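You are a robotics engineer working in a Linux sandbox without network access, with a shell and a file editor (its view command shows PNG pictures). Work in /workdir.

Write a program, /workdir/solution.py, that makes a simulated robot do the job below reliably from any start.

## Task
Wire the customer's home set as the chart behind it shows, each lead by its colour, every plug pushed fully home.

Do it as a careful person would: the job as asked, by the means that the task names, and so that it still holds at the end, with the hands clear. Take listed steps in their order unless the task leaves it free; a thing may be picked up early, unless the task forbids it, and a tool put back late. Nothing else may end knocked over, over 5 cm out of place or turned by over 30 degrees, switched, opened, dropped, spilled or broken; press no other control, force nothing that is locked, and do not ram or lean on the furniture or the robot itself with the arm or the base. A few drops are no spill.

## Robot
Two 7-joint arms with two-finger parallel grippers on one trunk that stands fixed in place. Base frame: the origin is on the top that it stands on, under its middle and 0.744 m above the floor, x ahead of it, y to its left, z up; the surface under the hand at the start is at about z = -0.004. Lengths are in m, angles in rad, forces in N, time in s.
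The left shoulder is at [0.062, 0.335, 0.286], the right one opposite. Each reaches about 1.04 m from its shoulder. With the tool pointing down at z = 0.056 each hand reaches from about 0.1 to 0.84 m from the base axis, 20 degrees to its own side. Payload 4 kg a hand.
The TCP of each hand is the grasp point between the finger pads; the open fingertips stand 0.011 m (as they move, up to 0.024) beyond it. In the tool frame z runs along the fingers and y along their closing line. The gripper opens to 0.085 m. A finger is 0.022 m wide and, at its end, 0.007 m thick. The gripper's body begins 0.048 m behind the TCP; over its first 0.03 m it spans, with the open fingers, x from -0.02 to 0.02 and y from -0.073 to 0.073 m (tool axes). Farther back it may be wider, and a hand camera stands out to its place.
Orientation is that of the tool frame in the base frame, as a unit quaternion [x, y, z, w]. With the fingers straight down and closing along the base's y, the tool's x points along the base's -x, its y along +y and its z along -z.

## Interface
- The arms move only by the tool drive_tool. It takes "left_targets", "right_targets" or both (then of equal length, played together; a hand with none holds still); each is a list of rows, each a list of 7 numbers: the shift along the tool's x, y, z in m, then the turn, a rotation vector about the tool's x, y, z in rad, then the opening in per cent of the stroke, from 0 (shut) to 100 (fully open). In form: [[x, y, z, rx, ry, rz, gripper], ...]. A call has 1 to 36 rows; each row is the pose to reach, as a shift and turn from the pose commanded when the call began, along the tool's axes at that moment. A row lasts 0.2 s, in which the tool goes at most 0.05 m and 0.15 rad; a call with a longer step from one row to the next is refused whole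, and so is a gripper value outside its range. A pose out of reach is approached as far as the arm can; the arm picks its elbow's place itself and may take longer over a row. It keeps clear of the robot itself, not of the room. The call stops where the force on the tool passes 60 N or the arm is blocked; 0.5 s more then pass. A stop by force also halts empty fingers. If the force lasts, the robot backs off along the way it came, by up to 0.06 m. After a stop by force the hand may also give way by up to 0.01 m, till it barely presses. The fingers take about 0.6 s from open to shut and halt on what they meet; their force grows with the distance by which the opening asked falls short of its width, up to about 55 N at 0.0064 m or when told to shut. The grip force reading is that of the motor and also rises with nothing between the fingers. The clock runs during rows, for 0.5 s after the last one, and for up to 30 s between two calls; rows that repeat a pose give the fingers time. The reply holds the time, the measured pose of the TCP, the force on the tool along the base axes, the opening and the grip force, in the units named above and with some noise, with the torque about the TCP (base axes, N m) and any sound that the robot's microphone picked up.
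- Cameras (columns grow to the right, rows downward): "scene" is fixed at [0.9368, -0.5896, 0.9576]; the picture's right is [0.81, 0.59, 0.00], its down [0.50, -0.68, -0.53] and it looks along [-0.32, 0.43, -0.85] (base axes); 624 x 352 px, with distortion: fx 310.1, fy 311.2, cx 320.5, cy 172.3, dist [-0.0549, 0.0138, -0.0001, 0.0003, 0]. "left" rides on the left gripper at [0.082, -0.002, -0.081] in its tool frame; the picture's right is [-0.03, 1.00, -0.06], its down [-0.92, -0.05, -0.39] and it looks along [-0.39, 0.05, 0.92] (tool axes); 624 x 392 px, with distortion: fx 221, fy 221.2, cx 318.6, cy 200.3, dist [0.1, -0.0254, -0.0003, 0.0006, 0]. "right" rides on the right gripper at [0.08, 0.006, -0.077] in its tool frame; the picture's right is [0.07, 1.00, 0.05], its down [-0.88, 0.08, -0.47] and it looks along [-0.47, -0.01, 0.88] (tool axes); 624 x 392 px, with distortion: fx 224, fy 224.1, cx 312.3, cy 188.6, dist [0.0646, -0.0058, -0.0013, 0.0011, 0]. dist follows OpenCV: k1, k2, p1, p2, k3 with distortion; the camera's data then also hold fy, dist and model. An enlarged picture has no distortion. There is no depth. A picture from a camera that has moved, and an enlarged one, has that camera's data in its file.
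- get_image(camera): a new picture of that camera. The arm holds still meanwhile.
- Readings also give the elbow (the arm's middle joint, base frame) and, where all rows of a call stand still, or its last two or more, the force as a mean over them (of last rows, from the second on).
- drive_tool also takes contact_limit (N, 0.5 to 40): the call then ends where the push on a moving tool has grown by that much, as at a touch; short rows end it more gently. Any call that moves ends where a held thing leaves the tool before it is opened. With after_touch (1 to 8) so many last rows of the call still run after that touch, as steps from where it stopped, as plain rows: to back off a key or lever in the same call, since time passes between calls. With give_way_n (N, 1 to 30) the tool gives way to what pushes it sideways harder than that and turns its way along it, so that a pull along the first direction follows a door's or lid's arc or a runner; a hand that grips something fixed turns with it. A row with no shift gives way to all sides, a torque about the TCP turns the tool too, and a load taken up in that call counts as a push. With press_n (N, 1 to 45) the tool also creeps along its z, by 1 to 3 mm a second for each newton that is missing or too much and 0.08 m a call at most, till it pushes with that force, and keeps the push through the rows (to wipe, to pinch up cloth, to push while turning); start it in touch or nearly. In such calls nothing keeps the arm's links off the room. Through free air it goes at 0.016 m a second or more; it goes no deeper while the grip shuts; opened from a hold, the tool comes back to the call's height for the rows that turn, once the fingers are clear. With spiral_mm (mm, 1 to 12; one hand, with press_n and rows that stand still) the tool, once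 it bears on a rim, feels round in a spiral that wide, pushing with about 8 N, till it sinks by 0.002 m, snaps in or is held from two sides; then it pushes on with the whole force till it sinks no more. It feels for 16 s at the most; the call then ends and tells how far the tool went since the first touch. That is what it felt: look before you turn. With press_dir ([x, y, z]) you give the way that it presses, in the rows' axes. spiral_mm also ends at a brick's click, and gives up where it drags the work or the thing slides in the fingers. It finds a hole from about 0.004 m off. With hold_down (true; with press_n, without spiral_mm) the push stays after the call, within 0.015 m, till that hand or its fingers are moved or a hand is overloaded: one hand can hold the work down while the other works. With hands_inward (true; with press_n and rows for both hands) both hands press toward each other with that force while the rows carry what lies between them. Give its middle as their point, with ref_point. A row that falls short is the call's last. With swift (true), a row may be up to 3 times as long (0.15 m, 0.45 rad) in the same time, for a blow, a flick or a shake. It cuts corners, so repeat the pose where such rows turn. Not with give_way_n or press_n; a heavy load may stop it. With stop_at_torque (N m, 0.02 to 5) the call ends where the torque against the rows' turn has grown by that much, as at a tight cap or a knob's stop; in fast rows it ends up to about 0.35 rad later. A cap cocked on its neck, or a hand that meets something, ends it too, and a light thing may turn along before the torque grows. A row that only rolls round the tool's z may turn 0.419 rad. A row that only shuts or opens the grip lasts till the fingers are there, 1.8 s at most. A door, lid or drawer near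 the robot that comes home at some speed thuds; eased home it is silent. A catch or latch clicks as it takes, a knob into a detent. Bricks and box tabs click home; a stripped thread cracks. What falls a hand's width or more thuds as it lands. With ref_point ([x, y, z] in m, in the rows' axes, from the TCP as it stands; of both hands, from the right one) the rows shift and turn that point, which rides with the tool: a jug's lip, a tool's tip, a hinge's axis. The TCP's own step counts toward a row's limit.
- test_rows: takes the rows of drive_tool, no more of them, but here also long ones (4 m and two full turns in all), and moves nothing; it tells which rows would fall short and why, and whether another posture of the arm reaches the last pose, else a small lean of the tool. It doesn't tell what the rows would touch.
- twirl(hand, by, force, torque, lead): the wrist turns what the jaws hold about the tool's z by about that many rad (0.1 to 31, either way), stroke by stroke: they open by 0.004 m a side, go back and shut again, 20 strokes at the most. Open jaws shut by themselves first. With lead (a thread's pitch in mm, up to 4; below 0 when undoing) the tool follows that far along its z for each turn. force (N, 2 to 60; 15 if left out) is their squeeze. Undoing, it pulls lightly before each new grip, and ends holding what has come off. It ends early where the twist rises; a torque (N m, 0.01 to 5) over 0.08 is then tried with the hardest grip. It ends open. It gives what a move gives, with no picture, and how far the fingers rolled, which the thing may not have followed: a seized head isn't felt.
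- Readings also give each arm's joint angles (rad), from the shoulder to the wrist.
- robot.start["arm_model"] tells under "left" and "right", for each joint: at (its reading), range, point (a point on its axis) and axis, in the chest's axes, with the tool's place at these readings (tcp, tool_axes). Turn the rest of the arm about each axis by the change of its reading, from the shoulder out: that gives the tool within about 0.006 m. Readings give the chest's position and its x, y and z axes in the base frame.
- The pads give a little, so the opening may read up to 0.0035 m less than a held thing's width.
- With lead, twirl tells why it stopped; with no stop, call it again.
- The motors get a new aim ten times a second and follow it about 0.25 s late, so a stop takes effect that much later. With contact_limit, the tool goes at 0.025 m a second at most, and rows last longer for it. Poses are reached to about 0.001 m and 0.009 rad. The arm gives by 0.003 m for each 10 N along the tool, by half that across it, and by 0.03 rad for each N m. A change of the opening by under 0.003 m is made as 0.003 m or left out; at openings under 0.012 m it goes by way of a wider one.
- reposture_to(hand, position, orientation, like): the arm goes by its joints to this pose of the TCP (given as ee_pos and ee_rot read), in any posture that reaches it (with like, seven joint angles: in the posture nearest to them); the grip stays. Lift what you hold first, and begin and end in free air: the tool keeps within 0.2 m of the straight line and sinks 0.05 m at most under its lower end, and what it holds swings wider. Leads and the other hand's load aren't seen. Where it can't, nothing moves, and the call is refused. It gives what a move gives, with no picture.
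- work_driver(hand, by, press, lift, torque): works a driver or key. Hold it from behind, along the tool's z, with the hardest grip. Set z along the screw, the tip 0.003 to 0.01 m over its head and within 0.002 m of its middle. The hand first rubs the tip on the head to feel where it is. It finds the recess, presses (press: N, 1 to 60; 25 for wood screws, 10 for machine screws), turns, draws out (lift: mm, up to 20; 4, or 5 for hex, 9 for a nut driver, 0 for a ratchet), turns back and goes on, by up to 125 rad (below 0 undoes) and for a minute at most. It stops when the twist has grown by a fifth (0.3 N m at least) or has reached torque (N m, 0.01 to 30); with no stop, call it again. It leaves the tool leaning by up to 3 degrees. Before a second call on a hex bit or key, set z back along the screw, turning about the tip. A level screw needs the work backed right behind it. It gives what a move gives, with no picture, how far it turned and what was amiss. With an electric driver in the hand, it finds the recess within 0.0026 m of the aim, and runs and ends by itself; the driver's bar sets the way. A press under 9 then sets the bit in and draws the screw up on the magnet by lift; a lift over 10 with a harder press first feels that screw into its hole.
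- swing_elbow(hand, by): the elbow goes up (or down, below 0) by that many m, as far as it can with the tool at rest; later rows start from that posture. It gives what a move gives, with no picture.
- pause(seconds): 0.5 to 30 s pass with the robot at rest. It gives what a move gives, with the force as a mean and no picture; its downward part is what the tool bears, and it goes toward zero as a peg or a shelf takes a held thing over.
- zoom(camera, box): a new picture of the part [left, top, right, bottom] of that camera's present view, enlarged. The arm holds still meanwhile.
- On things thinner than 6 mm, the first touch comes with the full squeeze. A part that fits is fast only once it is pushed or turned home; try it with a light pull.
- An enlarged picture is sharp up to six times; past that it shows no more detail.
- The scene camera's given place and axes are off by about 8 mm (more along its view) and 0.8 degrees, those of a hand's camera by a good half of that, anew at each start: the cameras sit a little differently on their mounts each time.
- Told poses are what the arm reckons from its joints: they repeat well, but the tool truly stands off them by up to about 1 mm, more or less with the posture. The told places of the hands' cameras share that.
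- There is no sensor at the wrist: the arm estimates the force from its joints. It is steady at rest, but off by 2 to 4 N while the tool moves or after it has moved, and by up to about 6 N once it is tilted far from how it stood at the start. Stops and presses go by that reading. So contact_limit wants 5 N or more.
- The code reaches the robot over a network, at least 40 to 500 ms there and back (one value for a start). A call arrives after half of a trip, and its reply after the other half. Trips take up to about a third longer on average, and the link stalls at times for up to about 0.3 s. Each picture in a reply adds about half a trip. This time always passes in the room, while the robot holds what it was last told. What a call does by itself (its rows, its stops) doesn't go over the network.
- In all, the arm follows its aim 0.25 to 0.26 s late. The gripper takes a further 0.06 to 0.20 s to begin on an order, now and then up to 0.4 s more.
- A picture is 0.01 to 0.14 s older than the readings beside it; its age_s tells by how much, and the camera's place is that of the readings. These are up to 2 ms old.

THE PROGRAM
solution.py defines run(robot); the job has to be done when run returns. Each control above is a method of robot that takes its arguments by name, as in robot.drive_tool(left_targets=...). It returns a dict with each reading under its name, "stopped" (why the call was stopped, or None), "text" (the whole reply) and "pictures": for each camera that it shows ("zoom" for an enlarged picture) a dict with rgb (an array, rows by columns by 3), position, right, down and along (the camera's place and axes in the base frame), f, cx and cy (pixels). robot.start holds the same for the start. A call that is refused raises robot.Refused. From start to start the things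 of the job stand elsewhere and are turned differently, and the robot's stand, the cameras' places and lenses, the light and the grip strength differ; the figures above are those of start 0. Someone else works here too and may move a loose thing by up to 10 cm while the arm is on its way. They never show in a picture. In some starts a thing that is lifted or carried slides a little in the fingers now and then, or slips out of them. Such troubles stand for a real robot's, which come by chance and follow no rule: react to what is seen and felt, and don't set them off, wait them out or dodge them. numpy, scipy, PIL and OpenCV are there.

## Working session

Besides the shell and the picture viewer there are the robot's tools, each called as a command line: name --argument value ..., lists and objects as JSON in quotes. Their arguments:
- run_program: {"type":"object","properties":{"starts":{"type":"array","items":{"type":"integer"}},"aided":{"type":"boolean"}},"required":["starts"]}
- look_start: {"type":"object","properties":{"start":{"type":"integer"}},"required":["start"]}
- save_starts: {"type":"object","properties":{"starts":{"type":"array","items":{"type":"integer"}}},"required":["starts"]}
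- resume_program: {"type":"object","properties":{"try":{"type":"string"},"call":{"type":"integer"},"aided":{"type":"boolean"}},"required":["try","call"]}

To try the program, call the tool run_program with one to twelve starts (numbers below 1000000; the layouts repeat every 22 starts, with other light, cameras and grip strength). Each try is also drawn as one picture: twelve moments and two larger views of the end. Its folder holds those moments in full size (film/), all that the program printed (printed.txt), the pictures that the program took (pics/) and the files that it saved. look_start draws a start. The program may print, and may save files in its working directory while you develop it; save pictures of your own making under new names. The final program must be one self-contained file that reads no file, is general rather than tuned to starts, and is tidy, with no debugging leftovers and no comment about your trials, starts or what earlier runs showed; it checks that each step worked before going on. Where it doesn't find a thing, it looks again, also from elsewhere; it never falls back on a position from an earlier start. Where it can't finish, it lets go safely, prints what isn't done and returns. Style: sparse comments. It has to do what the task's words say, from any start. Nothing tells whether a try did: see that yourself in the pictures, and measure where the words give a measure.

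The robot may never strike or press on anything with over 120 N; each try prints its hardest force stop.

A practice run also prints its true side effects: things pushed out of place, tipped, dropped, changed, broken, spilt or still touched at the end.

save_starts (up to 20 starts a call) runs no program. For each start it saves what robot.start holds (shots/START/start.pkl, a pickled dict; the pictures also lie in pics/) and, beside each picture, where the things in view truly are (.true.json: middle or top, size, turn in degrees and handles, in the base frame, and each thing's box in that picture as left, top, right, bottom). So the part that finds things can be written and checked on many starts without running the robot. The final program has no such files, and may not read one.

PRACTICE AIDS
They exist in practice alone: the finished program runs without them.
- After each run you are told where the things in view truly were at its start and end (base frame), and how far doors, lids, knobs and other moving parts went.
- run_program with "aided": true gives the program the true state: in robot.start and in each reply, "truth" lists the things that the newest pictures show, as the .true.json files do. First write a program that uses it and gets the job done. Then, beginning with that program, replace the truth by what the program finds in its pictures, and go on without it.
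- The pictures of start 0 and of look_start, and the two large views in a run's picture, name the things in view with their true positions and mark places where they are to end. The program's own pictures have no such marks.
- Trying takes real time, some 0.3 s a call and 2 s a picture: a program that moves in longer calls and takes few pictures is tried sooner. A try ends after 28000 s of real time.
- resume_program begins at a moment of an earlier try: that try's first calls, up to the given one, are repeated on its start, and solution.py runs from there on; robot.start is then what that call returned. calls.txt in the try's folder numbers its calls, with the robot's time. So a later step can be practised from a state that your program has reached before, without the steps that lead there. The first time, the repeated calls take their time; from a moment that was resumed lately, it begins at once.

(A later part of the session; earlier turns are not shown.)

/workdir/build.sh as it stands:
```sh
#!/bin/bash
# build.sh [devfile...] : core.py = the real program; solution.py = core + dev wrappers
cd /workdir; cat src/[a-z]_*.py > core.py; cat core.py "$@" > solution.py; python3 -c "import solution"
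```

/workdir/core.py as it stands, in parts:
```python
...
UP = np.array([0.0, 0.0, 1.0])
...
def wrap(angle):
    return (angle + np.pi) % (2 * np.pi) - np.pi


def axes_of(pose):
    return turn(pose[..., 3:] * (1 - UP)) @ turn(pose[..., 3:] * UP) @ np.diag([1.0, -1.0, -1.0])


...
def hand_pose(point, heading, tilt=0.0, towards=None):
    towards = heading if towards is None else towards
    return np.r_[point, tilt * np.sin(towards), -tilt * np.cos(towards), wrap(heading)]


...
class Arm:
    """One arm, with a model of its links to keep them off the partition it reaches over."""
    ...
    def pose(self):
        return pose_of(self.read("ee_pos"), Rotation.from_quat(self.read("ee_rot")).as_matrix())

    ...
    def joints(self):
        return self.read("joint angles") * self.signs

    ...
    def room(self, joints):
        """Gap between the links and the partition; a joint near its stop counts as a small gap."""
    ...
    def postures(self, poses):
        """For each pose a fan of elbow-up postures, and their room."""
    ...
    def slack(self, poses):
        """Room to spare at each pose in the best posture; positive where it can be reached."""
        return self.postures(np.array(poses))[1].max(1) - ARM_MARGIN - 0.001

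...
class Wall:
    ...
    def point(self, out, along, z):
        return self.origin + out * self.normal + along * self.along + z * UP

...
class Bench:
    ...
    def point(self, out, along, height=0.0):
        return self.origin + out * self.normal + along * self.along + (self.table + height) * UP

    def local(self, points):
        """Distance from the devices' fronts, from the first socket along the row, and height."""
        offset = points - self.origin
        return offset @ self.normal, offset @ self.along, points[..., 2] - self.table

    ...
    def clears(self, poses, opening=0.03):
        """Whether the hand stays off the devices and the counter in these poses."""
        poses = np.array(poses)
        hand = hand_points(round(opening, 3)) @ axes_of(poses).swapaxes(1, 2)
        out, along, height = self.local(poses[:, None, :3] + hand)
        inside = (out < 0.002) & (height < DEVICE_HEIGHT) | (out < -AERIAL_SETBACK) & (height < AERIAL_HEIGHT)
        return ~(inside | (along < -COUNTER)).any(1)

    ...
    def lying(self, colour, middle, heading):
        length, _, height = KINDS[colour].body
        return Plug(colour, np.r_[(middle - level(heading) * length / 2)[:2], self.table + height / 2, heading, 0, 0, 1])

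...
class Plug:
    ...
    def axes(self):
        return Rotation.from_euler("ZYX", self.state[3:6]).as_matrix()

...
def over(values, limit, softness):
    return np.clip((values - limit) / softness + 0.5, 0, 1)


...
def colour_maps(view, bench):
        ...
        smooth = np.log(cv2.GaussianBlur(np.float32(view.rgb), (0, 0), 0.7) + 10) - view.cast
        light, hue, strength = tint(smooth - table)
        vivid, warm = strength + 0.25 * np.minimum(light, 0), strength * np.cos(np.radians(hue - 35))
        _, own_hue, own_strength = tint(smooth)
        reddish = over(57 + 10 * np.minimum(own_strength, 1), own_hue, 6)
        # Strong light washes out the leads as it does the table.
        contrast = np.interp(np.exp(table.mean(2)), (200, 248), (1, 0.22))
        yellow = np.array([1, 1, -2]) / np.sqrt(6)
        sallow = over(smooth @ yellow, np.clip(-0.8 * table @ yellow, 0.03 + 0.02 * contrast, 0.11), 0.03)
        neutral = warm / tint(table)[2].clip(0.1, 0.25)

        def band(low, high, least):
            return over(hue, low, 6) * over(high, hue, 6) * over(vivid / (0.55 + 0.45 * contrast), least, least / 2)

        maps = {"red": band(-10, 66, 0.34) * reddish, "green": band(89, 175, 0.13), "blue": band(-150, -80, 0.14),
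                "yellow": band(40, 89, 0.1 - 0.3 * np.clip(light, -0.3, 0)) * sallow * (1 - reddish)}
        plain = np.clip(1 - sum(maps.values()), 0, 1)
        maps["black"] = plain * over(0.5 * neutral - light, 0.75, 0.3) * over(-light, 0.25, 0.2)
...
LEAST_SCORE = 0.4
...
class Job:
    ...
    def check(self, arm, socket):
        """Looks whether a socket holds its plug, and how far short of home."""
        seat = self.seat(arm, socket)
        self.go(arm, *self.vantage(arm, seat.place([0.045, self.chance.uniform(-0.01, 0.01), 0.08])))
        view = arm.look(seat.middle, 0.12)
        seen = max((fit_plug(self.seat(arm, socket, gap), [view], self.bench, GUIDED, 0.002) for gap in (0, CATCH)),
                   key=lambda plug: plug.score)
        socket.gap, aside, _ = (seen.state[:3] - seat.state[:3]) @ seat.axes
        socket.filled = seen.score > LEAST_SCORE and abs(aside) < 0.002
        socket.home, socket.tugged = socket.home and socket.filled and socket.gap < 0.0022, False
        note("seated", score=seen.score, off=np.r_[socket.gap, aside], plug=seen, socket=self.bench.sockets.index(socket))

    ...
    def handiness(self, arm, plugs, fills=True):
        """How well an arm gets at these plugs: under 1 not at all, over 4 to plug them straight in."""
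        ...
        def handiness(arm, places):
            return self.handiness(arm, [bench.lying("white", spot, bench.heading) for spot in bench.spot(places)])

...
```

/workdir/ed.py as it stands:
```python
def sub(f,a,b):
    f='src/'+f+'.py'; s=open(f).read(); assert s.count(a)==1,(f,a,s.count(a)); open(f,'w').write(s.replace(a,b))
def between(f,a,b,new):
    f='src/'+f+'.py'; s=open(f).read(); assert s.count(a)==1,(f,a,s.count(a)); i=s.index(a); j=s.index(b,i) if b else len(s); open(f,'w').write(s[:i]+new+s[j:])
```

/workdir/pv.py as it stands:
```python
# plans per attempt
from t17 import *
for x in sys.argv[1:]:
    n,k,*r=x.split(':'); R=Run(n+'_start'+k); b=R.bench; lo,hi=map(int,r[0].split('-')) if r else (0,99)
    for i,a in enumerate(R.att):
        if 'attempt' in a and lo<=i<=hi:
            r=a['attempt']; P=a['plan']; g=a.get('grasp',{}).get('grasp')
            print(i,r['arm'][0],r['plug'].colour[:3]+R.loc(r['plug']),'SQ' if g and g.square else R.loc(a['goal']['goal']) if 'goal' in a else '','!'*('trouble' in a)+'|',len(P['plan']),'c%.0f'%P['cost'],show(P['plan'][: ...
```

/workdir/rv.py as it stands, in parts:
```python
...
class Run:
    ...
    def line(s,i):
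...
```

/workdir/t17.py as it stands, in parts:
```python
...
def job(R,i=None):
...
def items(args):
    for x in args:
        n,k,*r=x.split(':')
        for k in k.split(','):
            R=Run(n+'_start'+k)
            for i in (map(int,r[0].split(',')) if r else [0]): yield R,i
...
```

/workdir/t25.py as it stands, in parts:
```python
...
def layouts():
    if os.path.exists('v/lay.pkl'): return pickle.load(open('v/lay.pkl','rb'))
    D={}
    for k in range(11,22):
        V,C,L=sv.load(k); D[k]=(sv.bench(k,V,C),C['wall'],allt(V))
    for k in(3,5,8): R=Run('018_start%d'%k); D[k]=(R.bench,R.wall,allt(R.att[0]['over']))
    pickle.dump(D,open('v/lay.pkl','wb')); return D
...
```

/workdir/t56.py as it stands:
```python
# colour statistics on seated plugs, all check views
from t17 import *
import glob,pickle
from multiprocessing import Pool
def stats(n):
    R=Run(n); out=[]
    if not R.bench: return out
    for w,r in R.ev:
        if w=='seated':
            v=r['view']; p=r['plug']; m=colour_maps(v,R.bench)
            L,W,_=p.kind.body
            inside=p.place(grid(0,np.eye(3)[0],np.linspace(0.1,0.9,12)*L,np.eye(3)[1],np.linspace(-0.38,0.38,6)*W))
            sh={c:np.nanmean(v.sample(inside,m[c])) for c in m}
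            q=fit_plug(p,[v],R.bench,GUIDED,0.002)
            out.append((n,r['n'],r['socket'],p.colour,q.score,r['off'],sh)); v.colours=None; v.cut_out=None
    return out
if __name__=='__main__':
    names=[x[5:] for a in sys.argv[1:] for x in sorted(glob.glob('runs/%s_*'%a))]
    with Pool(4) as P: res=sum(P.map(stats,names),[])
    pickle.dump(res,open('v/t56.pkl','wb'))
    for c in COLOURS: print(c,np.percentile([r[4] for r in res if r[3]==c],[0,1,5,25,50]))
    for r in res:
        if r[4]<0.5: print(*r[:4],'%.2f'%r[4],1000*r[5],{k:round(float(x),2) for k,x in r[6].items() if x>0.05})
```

```bash
cd /workdir && cat > /tmp/e.py <<'E'
from ed import *
sub('f_plug','''        sallow = over(smooth @ yellow, np.clip(-0.8 * table @ yellow, 0.03 + 0.02 * contrast, 0.11), 0.03)
''','''        sallow = over(smooth @ yellow + 0.25 * np.clip(light + 0.15, -0.6, 0),
                      np.clip(-0.8 * table @ yellow, 0.03 + 0.02 * contrast, 0.11), 0.03)
''')
sub('j_job','socket.filled = seen.score > LEAST_SCORE and','socket.filled = seen.score > LEAST_SCORE / 2 and')
E
PYTHONPATH=. python /tmp/e.py; ./build.sh devlog.py; python t56.py 019 020 021 024; python rv.py 024_start103 | cut -c1-250;  python rv.py 024_start101 | cut -c1-250
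```

```text
black [0.665 0.692 0.75  0.877 0.972]
green [0.    0.    0.742 0.824 0.862]
blue [0.058 0.539 0.633 0.755 0.846]
red [0.78  0.784 0.843 0.896 0.935]
yellow [0.665 0.755 0.807 0.867 0.912]
white [0.465 0.492 0.621 0.703 0.882]
019_start23 211 11 white 0.46 [-0.43   0.102] {'red': 0.25, 'white': 0.75, 'glare': 0.75}
019_start23 1202 11 white 0.49 [-0.399  0.064] {'red': 0.24, 'white': 0.76, 'glare': 0.76}
019_start42 827 0 green 0.00 [ 1.147 -0.288] {'black': 0.18}
019_start42 856 0 green 0.00 [1.001 0.494] {'black': 0.17}
019_start42 901 0 green 0.00 [ 0.881 -0.383] {'black': 0.15}
020_start55 1046 8 blue 0.06 [ 1.403 -1.339] {'white': 0.67, 'glare': 0.66}
== 024_start103 L15 cpu [895] t [3651.3] bla3:22 bla1:28 gre0:16 gre2:22 blu8:22 red4:28 whi11:22 whi10:22 yel9:22 ND red  6. ND yellow  7. ND blue  8. 
0 n89 l white(125,678|-38) s1.1>10!600 i0.9 z6 st20(47,606|-3) c2.3 t0.55 CAUGHT[ 0.   0.  -6.5] w20.4
1 n126 r green(86,176|-28) s0.9>0!20 i0.8 z6 st14(74,26|-2) c2.0 t0.15 w14.3
2 n152 r red(174,479|-75) s0.9>5!460 i0.8 z7 HAUL30(185,430) !! the fingers cannot get at it
3 n178 r red(62,414|-62) s1.0>4!340 i0.8 z6 st14(66,347|-6) c2.9 t0.21 w14.8
4 n207 r red(174,479|-68) s0.9>5!400 i0.8 z11 st14(64,394|-2) c2.4 t0.56 SNAG w14.0 !! the right arm was stopped: stopped in row 1 (right hand): th
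5 n236 r red(181,470|-53) s0.9>5!400 i0.9 z6 st3(153,400|-103) c4.0 t0.45 HAUL240(207,294) w1.7
6 n268 r blue(54,289|-12) s0.8>8!380 i0.7 z6 st4(70,380|-1) c3.9 t0.21 HAUL30(103,277) w2.8
7 n303 r yellow(102,572|-24) s0.9>6!500 i0.9 z6 st14(65,495|-12) c1.9 t0.39 w15.1
8 n334 r red(170,476|-87) s0.8>5!540 i0.8 z6 HAUL40(174,416) !! the fingers cannot get at it
9 n351 r red(170,476|-88) s0.8>5!540 i0.8 z7 st14 c4.4 t0.47 h0.75[2.1,0.5] w0.0 !! the fingers closed to 0.0000 m
12 n418 r red(169,482|-91) s0.8>5!540 i0.8 z7 st14 c2.9 t0.47 h0.72[2.1,0.2] w0.0 !! the fingers closed to 0.0000 m
13 n442 r red(169,488|-91) s0.9>5!540 i0.8 z7 st14 c3.4 t0.68 w27.7 !! the fingers closed to 0.0277 m
14 n469 r yellow(130,614|-37) s0.8>9!560 i0.8 z6 st14 c3.7 t0.55 w27.7 !! the fingers closed to 0.0277 m
15 n498 r yellow(127,608|-34) s0.9>9!560 i0.8 z7 st14 c2.6 t0.55 w27.2 !! the fingers closed to 0.0272 m
16 n522 l white(158,724|-44) s1.0>11!720 i0.8 z7 st20(67,718|-2) c2.8 t0.68 w20.7
17 n557 r blue(70,384|-35) s0.8>8!440 i0.8 z6 st14(62,434|-3) c1.8 t0.08 w14.3
18 n584 r green(144,248|-56) s0.9>2!160 i0.9 z6 st14(64,154|-3) c3.8 t0.45 w14.8
19 n620 r red(25,303|-16) s1.0>4!380 i1.0 z6 st14(65,380|-8) c1.6 t0.00 w14.3
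20 n651 r blue(40,223|13) s0.9>7!320 i0.8 z6 st14(64,325|1) c1.5 t0.08 w14.3
25 n828 r yellow(122,610|-28) s0.9>9!560 i0.9 z7 st3(116,558|-79) c2.9 t0.55 HAUL265(188,466) w2.5
28 n934 r yellow(112,610|-63) s0.8>9!560 i0.8 z7 st4 c5.5 t0.55 HAUL30(136,563) touch5.8 !! the fingers met something
29 n960 r yellow(112,610|-62) s0.8>9!560 i0.8 z7 st14 c4.4 t0.47 w0.0 !! the fingers closed to 0.0000 m
30 n990 r yellow(109,614|-65) s0.8>9!560 i0.8 z7 st14 c3.8 t0.47 w0.0 !! the fingers closed to 0.0000 m
33 n1084 r yellow(127,597|-56) s0.7>9!540 i0.8 z8 HAUL34(158,552) !! the fingers cannot get at it
35 n1136 r white(63,569|8) s1.0>10!600 i1.0 z6 st20(35,601|4) c1.6 t0.21 w20.4
36 n1167 r yellow(28,472|27) s0.9>6!440 i0.9 z7 st14(65,433|2) c2.2 t0.28 TOW320 w15.7
38 n1241 r yellow(110,518|-91) s0.8>9!580 i0.8 z7 st14(72,576|-7) c1.3 t0.27 w15.1
40 n1308 r yellow(87,461|40) s0.9>6!540 i0.9 z7 st14(78,540|41) c1.6 t0.21 w14.8
   n 50 {(5, 'the fingers cannot get at it'): 12, (5, 'the fingers closed to 0.0000 m'): 3, (9, 'the fingers closed to 0.0000 m'): 4}
== 024_start101 L13 cpu [953] t [4197.4] bla1:28 blu8:22 bla3:22 gre2:36 red4:22 gre0:22 yel6:22 blu7:22 red5:22 ND yellow  10. ND white  11. ND white  12. 
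0 n148 r green(143,215|19) s0.8>2!320 i0.8 z7 st14(49,318|1) c1.7 t0.37 w14.4
1 n177 r green(48,317|-3) s0.8>2!260 i0.9 z8 st14(65,265|1) c1.5 t0.08 w14.4
2 n204 r yellow(52,522|-7) s0.9>6!440 i0.9 z7 st14(93,446|-6) c1.6 t0.15 w14.4
3 n231 r green(65,266|10) s0.9>2!320 i0.8 z6 st14(50,321|0) c1.5 t0.08 w14.4
4 n258 r green(163,164|55) s0.8>0!80 i0.8 z6 st14(65,85|4) c2.2 t0.39 w15.2
5 n291 r blue(103,349|-29) s0.8>8!260 i0.9 z6 st14(58,265|0) c2.6 t0.56 w14.8
6 n328 r red(51,404|18) s0.9>4!360 i1.0 z6 st14(64,366|1) c1.9 t0.15 w14.8
7 n360 r black(23,0|178) s0.6>1!40 i0.7 z6 st11(64,35|0) c1.8 t0.00 w11.5
8 n389 r blue(57,265|-3) s0.9>8!520 i0.9 z7 st14(64,523|0) c1.5 t0.08 w14.4
9 n416 r red(63,366|10) s0.9>4!400 i0.9 z6 st14(62,396|5) c1.5 t0.08 w14.4
10 n443 r blue(96,311|-11) s0.8>7!360 i0.9 z6 st14(67,353|-1) c2.6 t0.15 w14.4
11 n470 r green(26,346|-9) s0.8>2!240 i0.8 z6 st14(68,234|-9) c1.2 t0.00 w14.4
12 n497 r blue(86,306|-8) s0.8>7!280 i0.8 z6 st14(49,286|-4) c1.6 t0.15 w14.4
13 n524 r green(25,224|22) s0.9>2!320 i0.9 z6 st14(61,327|10) c1.1 t0.13 w14.4
14 n551 r black(98,135|-29) s0.8>3 i0.6 z6 st11(42,213|-2) c1.7 t0.21 w11.5
15 n580 r white(66,593|23) s0.9>10!620 i0.9 z6 st20(54,614|11) c2.0 t0.30 w20.4 !! the right arm cannot get there over the partition
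17 n652 r yellow(43,570|-6) s0.9>9!540 i0.9 z6 st14(64,534|0) c1.6 t0.21 w14.4
18 n679 r white(53,606|2) s1.0>10!580 i0.9 z6 st20(37,573|0) c0.9 t0.26 w20.4 !! the right arm cannot get there over the partition
21 n784 r green(46,190|10) s0.9>0!160 i0.8 z6 st14(63,155|11) c1.8 t0.08 w14.4
22 n811 r green(63,156|15) s0.9>0!40 i0.8 z6 st14(65,45|1) c1.5 t0.08 w14.4
23 n838 r blue(94,296|37) s0.8>7!480 i0.9 z6 st14(142,458|3) c1.6 t0.21 w14.4
25 n902 l white(50,631|-16) s1.0>11!720 i1.0 z6 st4(78,589|-42) c4.2 t0.55 HAUL45(112,618) w3.0
26 n940 r white(57,580|-20) s0.9>11!620 i0.9 z6 st4(38,617|-3) c4.4 t0.47 HAUL30(104,563) h0.00[-0.1,1.0] w3.0
29 n1044 r blue(129,416|27) s0.8>7!320 i0.9 z8 st14(66,313|2) c1.3 t0.55 w14.4
30 n1076 r red(25,452|-10) s1.0>5!360 i1.0 z6 st14(64,366|-1) c1.5 t0.00 w14.4
32 n1144 miss1 r blue(63,315|31) s0.8>7!460 i0.9 z6 st14(64,455|15) c0.9 t0.08 w14.4
33 n1173 r red(59,366|-23) s0.9>5!340 i1.0 z6 st14(64,322|-2) c1.5 t0.08 w14.4
34 n1200 r red(61,323|-7) s0.9>5!360 i1.0 z6 st14(65,364|0) c1.5 t0.08 w14.4
35 n1227 r red(62,365|-21) s0.9>5!320 i1.0 z6 st14(62,326|-2) c1.1 t0.08 w14.4
37 n1293 r red(60,327|-7) s0.9>5!300 i1.0 z6 st14(86,305|-3) c1.0 t0.08 w14.4
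38 n1320 miss1 r blue(60,450|-11) s0.8>7!340 i0.9 z6 st14(131,333|0) c1.1 t0.08 w14.4
39 n1347 r white(57,585|158) s0.4>10!560 i0.4 z6 HAUL50(54,574) !! the fingers cannot get at it
40 n1364 r white(40,573|17) s0.5>11!620 i0.7 z18 st20(70,637|16) c0.9 t0.15 w20.4 !! the right arm cannot get there over the partition
41 n1395 r white(66,605|24) s0.9>10!580 i0.9 z6 st4(40,571|1) c3.6 t0.45 HAUL34(117,629) w6.7
45 n1532 r white(51,642|-1) s1.0>10!560 i1.0 z8 st20(78,555|10) c1.9 t0.25 w21.1
46 n1561 r white(87,566|-14) s1.0>11!620 i1.0 z8 st13(64,612|-1) c3.2 t0.26 w13.7
47 n1589 r white(81,548|43) s1.0>11!620 i1.0 z7 st20(64,629|4) c1.1 t0.26 w20.4
48 n1625 r white(63,608|1) s0.8>10!580 i0.8 z6 st3(59,589|-48) c2.1 t0.55 HAUL34(119,607) w2.2
49 n1655 r white(38,545|-1) s0.9>10 i0.9 z6 st4(48,586|0) c2.0 t0.21 w2.2
   n 50 {(10, 'the right arm cannot get there over the partition'): 4}
```

```bash
cd /workdir && cat t52.py; python t52.py 024_start101 024_start103; cat > t58.py <<'E'
# geometry of all layouts
from t17 import *
import glob
seen={}
for n in sorted(glob.glob('runs/0[12][0-9]_start*'),reverse=True):
    L=int(n.split('start')[1])%22
    if L in seen or int(n[5:8])<17: continue
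    try: R=Run(n[5:])
    except Exception as e: continue
    if not R.bench or not R.att: continue
    b=R.bench; w=R.wall; seen[L]=n[5:]
    print('L%d'%L,n[5:],'wall x%.3f yaw%.0f top%.3f'%(w.origin@w.normal,np.degrees(w.heading),w.top),'s0',b.sockets[0].centre,'s11',b.sockets[-1].centre,'maxout',np.round(sorted([b.local(p.middle)[0] for p in R.att[0]['survey']['plugs']])[-3:],3),flush=True)
import pickle; pickle.dump(seen,open('v/layouts.pkl','wb'))
E
python t58.py | sort -V
```

```text
from t17 import *
for n in sys.argv[1:]:
  R=Run(n); b=R.bench; j=job(R); print(n,'wall',b.local(R.wall.origin)[0],R.wall.top-b.table,np.degrees(b.heading),np.linalg.norm(R.wall.origin))
  for k in (0,9,10,11):
    s=b.sockets[k]; al=b.local(s.centre)[1]
    for arm in j.arms:
        if s not in arm.sockets: continue
        o=''
        for t in (0.13,0.21,0.26,0.3,0.37):
            outs=np.arange(0.0,0.2,0.002); sl=arm.slack([hand_pose(b.lying(s.colour,b.point(x,al),b.heading).place([0.02-0.02*t,0,0.02]),b.heading,t) for x in outs])
            p=j.seat(arm,s); G=[Grasp(hand_pose(p.place([bh-0.02*t,0,0.02]),b.heading,t),p,0.02,0.026,True) for bh in(0.015,0.018,0.021,0.024,0.028)]
            o+=' t%.2f: out<=%d ins %s'%(t,1000*outs[sl>0].max(initial=0),''.join('01'[int(x)] for x in j.can_insert(arm,G,s)))
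        print(k,arm.name,o)
024_start101 wall -0.25757106650540185 0.40012605301669213 -13.38774276827081 0.3952823677826839
0 right  t0.13: out<=90 ins 01111 t0.21: out<=114 ins 00111 t0.26: out<=126 ins 00111 t0.30: out<=138 ins 00011 t0.37: out<=154 ins 00000
9 right  t0.13: out<=30 ins 01111 t0.21: out<=54 ins 01111 t0.26: out<=68 ins 00111 t0.30: out<=78 ins 00011 t0.37: out<=96 ins 00000
10 right  t0.13: out<=0 ins 00000 t0.21: out<=16 ins 01111 t0.26: out<=30 ins 00111 t0.30: out<=40 ins 00011 t0.37: out<=58 ins 00000
11 left  t0.13: out<=14 ins 01100 t0.21: out<=36 ins 01111 t0.26: out<=48 ins 00111 t0.30: out<=56 ins 00011 t0.37: out<=64 ins 00000
024_start103 wall -0.25692481570507586 0.40140521755472136 -9.252523409823418 0.3868761985922703
0 right  t0.13: out<=96 ins 01111 t0.21: out<=120 ins 01111 t0.26: out<=134 ins 00111 t0.30: out<=144 ins 00011 t0.37: out<=160 ins 00000
9 left  t0.13: out<=2 ins 00000 t0.21: out<=22 ins 01111 t0.26: out<=32 ins 00111 t0.30: out<=38 ins 00011 t0.37: out<=54 ins 00000
9 right  t0.13: out<=34 ins 01111 t0.21: out<=58 ins 01111 t0.26: out<=72 ins 00111 t0.30: out<=82 ins 00011 t0.37: out<=100 ins 00000
10 left  t0.13: out<=26 ins 01111 t0.21: out<=46 ins 01111 t0.26: out<=60 ins 00111 t0.30: out<=72 ins 00011 t0.37: out<=90 ins 00000
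10 right  t0.13: out<=0 ins 00000 t0.21: out<=20 ins 01110 t0.26: out<=34 ins 00111 t0.30: out<=28 ins 00011 t0.37: out<=44 ins 00000
11 left  t0.13: out<=56 ins 01111 t0.21: out<=80 ins 01111 t0.26: out<=94 ins 00111 t0.30: out<=104 ins 00011 t0.37: out<=122 ins 00000
L0 021_start66 wall x0.312 yaw2 top0.395 s0 [ 0.587 -0.482  0.027] s11 [0.561 0.252 0.027] maxout [0.1   0.107 0.111]
L1 024_start89 wall x0.371 yaw7 top0.393 s0 [ 0.688 -0.423  0.026] s11 [0.596 0.306 0.026] maxout [0.139 0.175 0.194]
L2 024_start90 wall x0.318 yaw1 top0.391 s0 [ 0.581 -0.383  0.023] s11 [0.572 0.351 0.023] maxout [0.153 0.168 0.229]
L3 021_start69 wall x0.352 yaw-5 top0.394 s0 [ 0.565 -0.529  0.023] s11 [0.626 0.202 0.023] maxout [0.118 0.139 0.186]
L4 020_start48 wall x0.338 yaw5 top0.398 s0 [ 0.63  -0.415  0.027] s11 [0.566 0.317 0.027] maxout [0.149 0.152 0.168]
L5 021_start71 wall x0.313 yaw1 top0.392 s0 [ 0.573 -0.429  0.023] s11 [0.566 0.305 0.023] maxout [0.156 0.16  0.166]
L6 020_start50 wall x0.323 yaw0 top0.397 s0 [ 0.579 -0.446  0.027] s11 [0.577 0.289 0.027] maxout [0.128 0.153 0.155]
L7 024_start95 wall x0.336 yaw-6 top0.401 s0 [ 0.552 -0.41   0.032] s11 [0.633 0.319 0.032] maxout [0.125 0.143 0.209]
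L8 024_start96 wall x0.344 yaw1 top0.396 s0 [ 0.616 -0.542  0.029] s11 [0.599 0.192 0.029] maxout [0.088 0.11  0.112]
L9 020_start53 wall x0.363 yaw-2 top0.393 s0 [ 0.608 -0.474  0.026] s11 [0.63  0.259 0.026] maxout [0.131 0.147 0.152]
L10 024_start98 wall x0.330 yaw-2 top0.397 s0 [ 0.579 -0.393  0.03 ] s11 [0.6  0.34 0.03] maxout [0.119 0.17  0.212]
L11 020_start55 wall x0.367 yaw-11 top0.394 s0 [ 0.531 -0.557  0.026] s11 [0.668 0.165 0.026] maxout [0.114 0.115 0.162]
L12 020_start56 wall x0.387 yaw-11 top0.394 s0 [ 0.534 -0.646  0.028] s11 [0.672 0.075 0.028] maxout [0.126 0.155 0.161]
L13 024_start101 wall x0.395 yaw-13 top0.400 s0 [ 0.515 -0.654  0.032] s11 [0.686 0.06  0.032] maxout [0.11  0.143 0.17 ]
L14 021_start80 wall x0.359 yaw4 top0.394 s0 [ 0.648 -0.416  0.027] s11 [0.594 0.318 0.027] maxout [0.109 0.112 0.136]
L15 024_start103 wall x0.387 yaw-9 top0.392 s0 [ 0.551 -0.621  0.024] s11 [0.67  0.102 0.024] maxout [0.143 0.16  0.175]
L16 024_start104 wall x0.372 yaw4 top0.395 s0 [ 0.668 -0.465  0.026] s11 [0.611 0.267 0.026] maxout [0.139 0.152 0.175]
L17 024_start105 wall x0.354 yaw6 top0.394 s0 [ 0.665 -0.495  0.027] s11 [0.591 0.235 0.027] maxout [0.137 0.167 0.185]
L20 021_start86 wall x0.321 yaw3 top0.396 s0 [ 0.606 -0.455  0.027] s11 [0.564 0.277 0.027] maxout [0.119 0.214 0.223]
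L21 024_start109 wall x0.376 yaw-11 top0.391 s0 [ 0.526 -0.617  0.026] s11 [0.669 0.103 0.026] maxout [0.132 0.181 0.212]
```

```bash
cd /workdir && python pv.py 024:101:0-49 | cut -c1-210 | awk 'NR<=8 || NR%5==0'; cat > t59.py <<'E'
# reach map: handiness per arm
from t17 import *
for n in sys.argv[1:]:
  R=Run(n); b=R.bench; j=job(R); print(n)
  lanes=np.arange(0.40,0.85,0.02); print('     ',' '.join('%3d'%round(100*l) for l in lanes))
  for arm in j.arms:
    for out in (0.02,0.035,0.05,0.065,0.08,0.1,0.12,0.14,0.16,0.18):
        print(arm.name[0],'%3d'%(1000*out),' '.join('%3d'%round(x) if x>-5 else '  .' for x in j.handiness(arm,[b.lying('white',b.point(out,l),b.heading) for l in lanes])))
E
python t59.py 024_start101
```

```text
0 r gre(143,215|19) (49,318|1) | 25 c49 2>32 6>44 10>52 11>72 10 8 0>18 11 9 4>36 | gre#2blu red#-2yel
1 r gre(48,317|-3) (65,265|1) | 19 c44 2>26 4>30 6 1>8 0>4 3 2 4 0 5>30 | gre=blu red#-2yel
2 r yel(52,522|-7) (93,446|-6) | 24 c49 6>44 2>32 10>52 11>72 10 8 0>10 1>6 3 11 | gre#2blu red#-2yel
3 r gre(65,266|10) (50,321|0) | 23 c38 2>32 0>10 10>52 11>72 10 8 11 4>36 1>6 9 | gre#2blu red>yel
4 r gre(163,164|55) (65,85|4) | 17 c36 0>8 3 2 10>52 11>72 10 11 4 9 5>30 | gre=blu red>yel
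5 r blu(103,349|-29) (58,265|0) | 18 c51 8>26 7>50 10>62 11>74 3 10 2 9 8>54 4 | bla<gre gre#3blu red>yel
6 r red(51,404|18) (64,366|1) | 23 c31 4>36 10>52 11>72 10 8 7>40 3>4 2 11 4 | gre<blu red>yel
7 r bla(23,0|178) (64,35|0) | 17 c31 1>4 8>52 7>48 3 2 4 5 10>62 11>72 6 | bla<gre gre<blu red>yel
9 r red(63,366|10) (62,396|5) | 22 c59 4>40 7>36 2>28 7>32 2>36 8 3>18 0>14 1 3 | bla<gre gre#3blu blu>red blu>yel red>yel
14 r bla(98,135|-29) (42,213|-2) | 17 c36 3 8>52 7>48 2 4 5 10>62 11>72 10 9 | bla<gre gre<blu blu>red blu>yel red>yel
19 r whi(51,572|-4) (64,590|0) !| 14 c37 10>60 11>72 10 9 8 0 7>50 2 11 4 | bla<gre gre<blu blu>red blu>yel red>yel yel<whi
24 r bla(41,214|-16) SQ | 45 cinf 3 2 4 7>32 5>38 6>42 7>46 5>34 6 7 | bla<gre blu>red blu>yel red>yel yel<whi
29 r blu(129,416|27) (66,313|2) | 45 cinf 7>32 11>62 10>58 10 9>58 6>38 0 5>42 7>46 5>34 | bla=gre blu>red blu>yel red>yel yel>whi
34 r red(61,323|-7) (65,364|0) | 45 cinf 5>36 5>32 6>36 6>40 6>36 6>40 6>36 6>40 6>36 6>40 | bla<gre blu>yel blu>whi
39 r whi(57,585|158)  !| 7 c21 10>56 11>72 10 9 7 5 11 | bla<gre blu>yel
44 r whi(39,571|4) (65,591|2) !| 5 c17 10>60 11>72 10 11 9 | bla<gre blu>yel
49 r whi(38,545|-1) (48,586|0) | 45 cinf 10 9>58 9>54 9>58 9>54 9>58 9>54 9>58 9>54 9>58 | bla<gre blu>yel
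024_start101
       40  42  44  46  48  50  52  54  56  58  60  62  64  66  68  70  72  74  76  78  80  82  84
l  20   .   .   .   .   .   .   .   0   0   0   0   0   0   0   1   1   1   1   1   1   1   1   1
l  35   .   .   .   .   .   .   .   0   0   0   0   0   0   0   0   0   5   5   5   5   5   5   5
l  50   .   .   .   .   .   .   .   0   0   0   0   0   0   0   0   0   0   0   5   5   5   5   5
l  65   .   .   .   .   .   .   .   0   0   0   0   0   0   0   0   0   0   0   0   0   0   0   5
l  80   .   .   .   .   .   .   .   0   0   0   0   0   0   0   0   0   0   0   0   0   0   0   0
l 100   .   .   .   .   .   .   .   .   0   0   0   0   0   0   0   0   0   0   0   0   0   0   0
l 120   .   .   .   .   .   .   .   .   0   0   0   0   0   0   0   0   0   0   0   0   0   0   0
l 140   .   .   .   .   .   .   .   .   0   0   0   0   0   0   0   0   0   0   0   0   0   0   0
l 160   .   .   .   .   .   .   .   .   0   0   0   0   0   0   0   0   0   0   0   0   0   0   0
l 180   .   .   .   .   .   .   .   .   .   0   0   0   0   0   0   0   0   0   0   0   0   0   0
r  20   7   7   7   7   7   7   7   3   3   3   2   2   1   0   0   0   1   1   0   0   0   0   .
r  35   7   7   7   7   7   7   7   7   7   7   6   5   0   0   1   1   1   0   0   0   0   0   .
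r  50   7   7   7   7   7   7   7   7   7   7   7   2   0   1   1   1   0   0   0   0   0   0   .
r  65   7   7   7   7   7   7   7   7   7   7   2   2   1   1   1   1   0   0   0   0   0   0   0
r  80   7   7   7   7   7   7   7   7   7   2   2   1   1   1   1   0   0   0   0   0   0   0   0
r 100   7   7   7   7   7   7   7   2   2   2   2   1   1   1   0   0   0   0   0   0   0   0   0
r 120   7   7   7   2   2   2   2   2   2   2   1   1   0   0   0   0   0   0   0   0   0   0   0
r 140   2   2   2   2   2   2   2   2   1   1   1   0   0   0   0   0   0   0   0   0   0   0   0
r 160   2   2   2   2   2   2   1   0   0   0   0   0   0   0   0   0   0   0   0   0   0   0   0
r 180   0   0   0   0   0   0   0   0   0   0   0   0   0   0   0   0   0   0   0   0   0   0   0
```

```bash
cd /workdir && cat > t60.py <<'E'
from t17 import *
for R,i in items(sys.argv[1:]):
    a=R.att[i]; j=job(R); b=R.bench; print(R.line(i))
    seen=False
    for w,r in a['ev']:
        if w=='grasp': seen=True
        if not seen: continue
        if w=='call':
            h=r['kw'].get('hand') or ('left' if 'left_targets' in r['kw'] else 'right'); A=Arm(None,h,r); A.wall=R.wall
            print('  ',r['n'],r['name'][:5],h[0],np.round(1000*np.array(b.local(A.pose[:3]))),np.round(A.pose[3:],2),'room %.1f best %.1f'%(1000*A.room(A.joints[None])[0],1000*A.postures(A.pose[None])[1].max()),np.round(A.joints,2),r[h+'_force'],str(r['stopped'])[:30])
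        elif w!='view': print('  ',w)
        if w=='trouble': break
E
python t60.py 024:101:15,18,40
```

```text
15 n580 r white(66,593|23) s0.9>10!620 i0.9 z6 st20(54,614|11) c2.0 t0.30 w20.4 !! the right arm cannot get there over the partition
   grasp
   590 drive r [ 73. 596.  90.] [ 0.06 -0.29  0.19] room 21.8 best 23.1 [ 0.52  0.95 -0.35  1.13  0.32  0.81 -0.02] [0.4, 1.9, -1.5] None
   hover
   592 drive r [ 74. 596.  44.] [ 0.05 -0.3   0.19] room 16.6 best 17.6 [ 0.52  1.01 -0.33  1.17  0.33  0.71 -0.03] [0.6, 2.1, -0.6] None
   593 drive r [ 74. 597.  27.] [ 0.06 -0.29  0.19] room 8.9 best 9.8 [ 0.51  1.04 -0.32  1.16  0.34  0.69 -0.03] [2.7, 0.0, -0.6] None
   594 drive r [ 74. 597.  27.] [ 0.06 -0.3   0.19] room 9.2 best 10.6 [ 0.51  1.03 -0.31  1.18  0.34  0.67 -0.04] [0.1, 1.0, 0.4] None
   grip
   goal
   595 drive r [ 73. 597.  80.] [ 0.06 -0.3   0.19] room 20.8 best 22.2 [ 0.52  0.96 -0.33  1.15  0.32  0.77 -0.02] [2.2, -0.4, -1.0] None
   596 drive r [ 61. 617.  79.] [-0.1  -0.39 -0.03] room 8.0 best 19.8 [ 0.74  1.   -0.54  1.17  0.27  0.75  0.35] [3.7, 1.1, -0.1] None
   597 drive r [-107.  617.  321.] [-0.1  -0.39 -0.03] room 28.8 best 28.8 [ 1.12  0.52 -0.69  1.29  0.05  1.14  0.56] [0.4, 1.3, -1.5] None
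   598 drive r [-141.  617.  319.] [-0.1  -0.38 -0.03] room 16.5 best 16.9 [ 1.2   0.48 -0.7   1.36  0.    1.14  0.63] [2.4, 1.0, -0.5] None
   599 repos r [-140.  617.  319.] [-0.1  -0.38 -0.03] room 17.2 best 17.2 [ 1.16  0.47 -0.62  1.35 -0.04  1.14  0.66] [1.7, 1.0, -0.9] None
   600 drive r [ 61. 617. 114.] [-0.1  -0.39 -0.03] room 21.8 best 22.5 [ 0.7   0.94 -0.46  1.14  0.16  0.81  0.41] [2.6, 1.1, -0.7] None
   601 drive r [ 61. 617.  79.] [-0.1  -0.39 -0.03] room 15.0 best 19.8 [ 0.7   0.99 -0.45  1.16  0.16  0.74  0.42] [2.6, 1.5, -0.4] None
   602 drive r [ 61. 617.  79.] [-0.1  -0.39 -0.03] room 15.0 best 19.8 [ 0.7   0.99 -0.45  1.16  0.16  0.74  0.42] [2.6, 1.5, -0.3] None
   603 drive r [ 61. 618.  95.] [-0.1  -0.39 -0.03] room 20.7 best 21.5 [ 0.7   0.97 -0.46  1.15  0.16  0.77  0.42] [1.3, 0.9, -1.6] None
   trouble
18 n679 r white(53,606|2) s1.0>10!580 i0.9 z6 st20(37,573|0) c0.9 t0.26 w20.4 !! the right arm cannot get there over the partition
   grasp
   690 drive r [ 49. 608.  89.] [-0.06 -0.26 -0.21] room 25.6 best 25.2 [ 0.66  1.   -0.5   1.08  0.33  0.93  0.46] [2.6, 1.9, 0.1] None
   691 repos r [ 50. 609.  89.] [-0.06 -0.26 -0.21] room 25.1 best 25.2 [ 0.6   0.98 -0.36  1.07  0.18  0.92  0.55] [1.2, -0.3, -0.2] None
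   hover
   693 drive r [ 48. 607.  44.] [-0.06 -0.26 -0.21] room 17.2 best 16.9 [ 0.6   1.03 -0.35  1.11  0.19  0.83  0.55] [1.7, 1.3, 0.0] None
   694 drive r [ 49. 607.  26.] [-0.06 -0.26 -0.21] room 8.9 best 8.8 [ 0.6   1.06 -0.34  1.11  0.19  0.8   0.55] [1.9, 0.3, 0.8] None
   695 drive r [ 49. 607.  27.] [-0.06 -0.26 -0.21] room 9.2 best 9.2 [ 0.6   1.06 -0.34  1.11  0.19  0.8   0.55] [2.0, 1.5, 0.6] None
   grip
   goal
   696 drive r [ 50. 607.  80.] [-0.06 -0.26 -0.21] room 24.5 best 24.5 [ 0.6   0.99 -0.35  1.08  0.18  0.9   0.55] [0.9, 1.5, -1.0] None
   697 drive r [ 34. 574.  80.] [-0.04 -0.21 -0.23] room 23.7 best 24.8 [ 0.56  0.93 -0.33  1.19  0.19  0.87  0.51] [1.1, 1.3, -0.5] None
   698 drive r [-134.  575.  320.] [-0.04 -0.21 -0.23] room 25.2 best 25.1 [ 0.84  0.43 -0.36  1.32 -0.    1.26  0.75] [1.8, 0.5, 0.1] None
   699 drive r [-167.  574.  320.] [-0.04 -0.21 -0.23] room 11.5 best 11.1 [ 0.93  0.38 -0.39  1.4  -0.01  1.24  0.81] [2.4, -0.1, 0.1] None
   700 drive r [ 34. 573. 114.] [-0.04 -0.21 -0.23] room 25.7 best 28.1 [ 0.55  0.88 -0.31  1.16  0.15  0.94  0.52] [1.3, -0.2, -0.7] None
   701 drive r [ 35. 574.  80.] [-0.04 -0.21 -0.23] room 23.8 best 24.8 [ 0.56  0.93 -0.33  1.19  0.19  0.87  0.5 ] [1.5, 0.7, -0.9] None
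   702 drive r [ 50. 574.  28.] [-0.05 -0.21 -0.23] room 12.8 best 13.7 [ 0.54  1.03 -0.32  1.16  0.2   0.8   0.49] [2.2, -0.1, -0.6] None
   703 drive r [ 50. 574.  28.] [-0.05 -0.21 -0.23] room 12.8 best 13.7 [ 0.54  1.03 -0.32  1.16  0.2   0.8   0.49] [2.1, 0.1, -0.6] None
   704 drive r [ 50. 574.  95.] [-0.04 -0.21 -0.23] room 25.7 best 26.6 [ 0.54  0.94 -0.33  1.11  0.18  0.94  0.5 ] [2.5, 1.1, 0.0] None
   trouble
40 n1364 r white(40,573|17) s0.5>11!620 i0.7 z18 st20(70,637|16) c0.9 t0.15 w20.4 !! the right arm cannot get there over the partition
   grasp
   1373 drive r [ 45. 581. 100.] [ 0.01 -0.15  0.05] room 27.0 best 27.0 [ 0.59  0.98 -0.52  1.05  0.44  1.06  0.07] [1.6, -0.1, 0.4] None
   hover
   1375 drive r [ 46. 581.  55.] [ 0.01 -0.15  0.05] room 20.7 best 21.1 [ 0.58  1.03 -0.49  1.08  0.46  0.98  0.05] [1.6, 0.5, -0.4] None
   1376 drive r [ 45. 582.  37.] [ 0.01 -0.15  0.05] room 14.3 best 12.2 [ 0.58  1.06 -0.48  1.09  0.46  0.94  0.06] [1.4, 1.6, -0.6] None
   1377 drive r [ 45. 582.  37.] [ 0.01 -0.15  0.05] room 14.3 best 12.4 [ 0.58  1.06 -0.48  1.09  0.46  0.94  0.06] [1.4, 1.7, -0.2] None
   grip
   goal
   1378 drive r [ 46. 581.  80.] [ 0.01 -0.15  0.05] room 27.3 best 27.3 [ 0.58  1.   -0.5   1.06  0.44  1.02  0.08] [2.6, 0.5, -1.1] None
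   1379 repos r [ 46. 581.  81.] [ 0.01 -0.15  0.05] room 22.4 best 27.3 [ 0.51  0.98 -0.32  1.05  0.26  1.    0.17] [2.2, 0.8, 0.2] None
   1380 repos r [ 46. 581.  80.] [ 0.01 -0.15  0.05] room 16.6 best 27.3 [ 0.45  0.98 -0.19  1.05  0.14  0.98  0.24] [2.5, 1.1, -0.4] None
   1381 drive r [ 61. 637.  80.] [-0.09 -0.39  0.05] room 18.0 best 20.7 [ 0.67  1.   -0.35  1.11  0.03  0.76  0.45] [1.0, 0.1, -0.4] None
   1382 drive r [-110.  637.  320.] [-0.09 -0.39  0.05] room 28.1 best 28.3 [ 0.96  0.51 -0.38  1.24 -0.13  1.16  0.64] [2.5, 1.1, -1.1] None
   1383 drive r [-144.  637.  320.] [-0.09 -0.39  0.04] room 13.1 best 13.2 [ 1.03  0.47 -0.38  1.31 -0.17  1.16  0.71] [3.0, 2.1, -0.6] None
   1384 drive r [ 61. 636. 114.] [-0.09 -0.39  0.05] room 22.5 best 23.4 [ 0.65  0.95 -0.31  1.08 -0.02  0.83  0.47] [1.4, 1.0, -0.6] None
   1385 drive r [ 61. 636.  80.] [-0.09 -0.39  0.05] room 20.5 best 20.7 [ 0.65  0.99 -0.3   1.11 -0.02  0.76  0.48] [2.5, -0.8, -0.5] None
   1386 drive r [ 61. 636.  81.] [-0.09 -0.39  0.04] room 20.7 best 20.8 [ 0.65  1.   -0.31  1.1  -0.02  0.77  0.49] [2.3, -0.1, 0.4] None
   trouble
```

```bash
cd /workdir && cat > t61.py <<'E'
# how far along the row an arm can lay a plug, by lean
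from t17 import *
for n in sys.argv[1:]:
  R=Run(n); b=R.bench; j=job(R); print(n); arm=j.arms[1]
  lanes=np.arange(0.5,0.9,0.004)
  for out in (0.035,0.05):
    print('out',out,'azimuth',np.round(np.arctan2(*(b.point(out,0.73)-arm.shoulder)[1::-1])-b.heading,2),'left picks from',lanes[j.handiness(j.arms[0],[b.lying('white',b.point(out,l),b.heading) for l in lanes])>4].min())
    for hd in (0,0.4):
     for tilt in (0.3,0.4,0.5,0.6,0.7):
      s=''
      for to in (0.4,0.6,0.8,1.0,1.2,1.4):
        P=np.array([hand_pose(b.point(out+0.006,l,0.008)-0.023*axes_of(hand_pose(UP,b.heading+hd,tilt,b.heading+to))[:,2],b.heading+hd,tilt,b.heading+to) for l in lanes])
        ok=(arm.slack(P)>0.001); s+=' %4d%s'%(1000*lanes[ok].max(initial=0),' ' if b.clears(P[:1],0.028)[0] else 'x')
      print(' hd',hd,'tilt',tilt,s)
E
python t61.py 024_start101 020_start56
```

```text
024_start101
out 0.035 azimuth 0.75 left picks from 0.7040000000000002
 hd 0 tilt 0.3   676   672   684   672   656   608 
 hd 0 tilt 0.4   684x  708x  716   708   676   628 
 hd 0 tilt 0.5   688x  724x  728x  724x  704x  632 
 hd 0 tilt 0.6   680x  548x  628x  748x  716x  564x
 hd 0 tilt 0.7   608x  556x  656x  740x  708x    0x
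 hd 0.4 tilt 0.3   676x  672x  684x  672   656   608 
 hd 0.4 tilt 0.4   684x  708x  716x  708x  676   628 
 hd 0.4 tilt 0.5   688x  724x  728x  724x  704x  632 
 hd 0.4 tilt 0.6   680x  548x  628x  748x  716x  564 
 hd 0.4 tilt 0.7   608x  656x  656x  740x  708x    0 
out 0.05 azimuth 0.74 left picks from 0.7440000000000002
 hd 0 tilt 0.3   652   668   660   648   612   544 
 hd 0 tilt 0.4   688   696   692   684   656   552 
 hd 0 tilt 0.5   696x  700x  724x  716x  680     0 
 hd 0 tilt 0.6   644x  580x  720x  708x  680x    0 
 hd 0 tilt 0.7   640x  592x  672x  708x  672x    0 
 hd 0.4 tilt 0.3   652   668   660   648   612   544 
 hd 0.4 tilt 0.4   688x  696x  692   684   656   552 
 hd 0.4 tilt 0.5   696x  700x  724x  716   680     0 
 hd 0.4 tilt 0.6   644x  580x  720x  708x  680     0 
 hd 0.4 tilt 0.7   640x  600x  672x  708x  672     0 
020_start56
out 0.035 azimuth 0.74 left picks from 0.6280000000000001
 hd 0 tilt 0.3   692   692   696   688   664   624 
 hd 0 tilt 0.4   704x  720x  732   720   692   648 
 hd 0 tilt 0.5   700x  744x  740x  740x  724x  656 
 hd 0 tilt 0.6   696x  564x  644x  764x  740x  624x
 hd 0 tilt 0.7   624x  572x  672x  748x  732x    0x
 hd 0.4 tilt 0.3   692x  692x  696x  688   664   624 
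 hd 0.4 tilt 0.4   704x  720x  732x  720x  692   648 
 hd 0.4 tilt 0.5   700x  744x  740x  740x  724x  656 
 hd 0.4 tilt 0.6   696x  564x  644x  764x  740x  624 
 hd 0.4 tilt 0.7   624x  652x  672x  748x  732x    0 
out 0.05 azimuth 0.73 left picks from 0.6480000000000001
 hd 0 tilt 0.3   664   680   676   656   632   568 
 hd 0 tilt 0.4   696   712   704   700   672   584 
 hd 0 tilt 0.5   716x  716x  744x  724x  688   568 
 hd 0 tilt 0.6   672x  596x  732x  728x  692x    0 
 hd 0 tilt 0.7   664x  608x  680x  736x  684x    0 
 hd 0.4 tilt 0.3   664   680   676   656   632   568 
 hd 0.4 tilt 0.4   696x  712x  704   700   672   584 
 hd 0.4 tilt 0.5   716x  716x  744x  724   688   568 
 hd 0.4 tilt 0.6   672x  596x  732x  728x  692     0 
 hd 0.4 tilt 0.7   664x  608x  680x  736x  684     0 
```

```bash
cd /workdir && cat > t62.py <<'E'
# grasp outcome statistics
from t17 import *
import glob,pickle
from multiprocessing import Pool
def stats(n):
    R=Run(n); out=[]
    for i,a in enumerate(R.att):
        if 'grasp' in a and 'grip' in a:
            g=a['grasp']['grasp']; p=g.plug; A=axes_of(g.pose)
            across=A[:,1]; ask=wrap(2*(np.arctan2(across[0],-across[1])-p.heading))/2
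            out.append((n,i,g.width,g.opening,ask,np.arcsin(A[2,0]),A[2,1],(g.tip-p.state[:3])@p.axes[:,0],g.cost,a['grip']['width'],a.get('trouble',{}).get('why','')))
    return out
if __name__=='__main__':
    names=[x[5:] for a in sys.argv[1:] for x in sorted(glob.glob('runs/%s_*'%a))]
    with Pool(2) as P: res=sum(P.map(stats,names),[])
    D=collections.defaultdict(list)
    for r in res:
        kind='cable' if r[2]<0.0045 else 'plug'
        D[kind,round(abs(r[4])/0.29) if kind=='plug' else round(r[3]/0.01),int(r[5]>0.35),round(abs(r[6])/0.13)].append(r)
    for k in sorted(D):
        bad=[r for r in D[k] if 'closed' in r[10] or 'slipped' in r[10]]
        print(k,len(D[k]),len(bad),' '.join('%s:%d(x%d w%.0f%s)'%(r[0][9:],r[1],1000*r[7],1000*r[9],'S'*('slip' in r[10])) for r in bad[:9]))
E
python t62.py 020 021 024
```

```text
('cable', 1, 0, 0) 12 0 
('cable', 1, 0, 1) 2 0 
('cable', 1, 0, 2) 1 0 
('cable', 1, 1, 0) 10 1 44:34(x-33 w0)
('cable', 1, 1, 1) 4 0 
('cable', 2, 0, 0) 23 1 68:9(x38 w8)
('cable', 2, 0, 1) 7 1 68:15(x39 w8)
('cable', 2, 0, 2) 2 1 44:26(x77 w0)
('cable', 2, 1, 0) 9 1 67:5(x44 w7)
('cable', 2, 1, 1) 1 0 
('cable', 3, 0, 0) 2 1 68:26(x37 w8)
('cable', 3, 0, 1) 1 0 
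('cable', 3, 1, 0) 5 1 50:10(x101 w0)
('cable', 3, 1, 1) 1 0 
('cable', 4, 0, 0) 3 0 
('cable', 4, 0, 1) 1 0 
('cable', 5, 1, 0) 4 0 
('cable', 6, 1, 0) 3 2 103:32(x32 w0) 103:34(x34 w0)
('cable', 7, 0, 0) 2 1 76:39(x49 w0)
('plug', 0, 0, 0) 633 1 76:26(x16 w19)
('plug', 0, 0, 1) 35 2 76:31(x21 w19) 76:32(x18 w19)
('plug', 0, 0, 2) 5 1 76:25(x20 w19)
('plug', 0, 1, 0) 67 0 
('plug', 0, 1, 1) 7 0 
('plug', 1, 0, 0) 63 0 
('plug', 1, 0, 1) 4 0 
('plug', 1, 0, 2) 1 0 
('plug', 1, 1, 0) 12 0 
('plug', 1, 1, 1) 4 0 
('plug', 2, 0, 0) 13 0 
('plug', 2, 0, 1) 2 0 
('plug', 2, 1, 0) 4 0 
('plug', 2, 1, 1) 1 0 
('plug', 3, 0, 0) 7 2 76:37(x18 w19) 95:21(x18 w30)
('plug', 3, 0, 1) 1 1 89:3(x18 w0)
('plug', 3, 1, 0) 5 3 103:13(x-1 w28) 103:14(x21 w28) 103:15(x24 w27)
('plug', 3, 1, 1) 8 7 103:9(x-2 w0) 103:12(x-2 w0) 103:29(x-3 w0) 103:30(x-3 w0) 103:42(x29 w0) 109:1(x23 w28) 109:2(x23 w28)
```

```bash
cd /workdir && python ov.py 024:101:0,1,4,5,6,9
```

```text
(no output)
```

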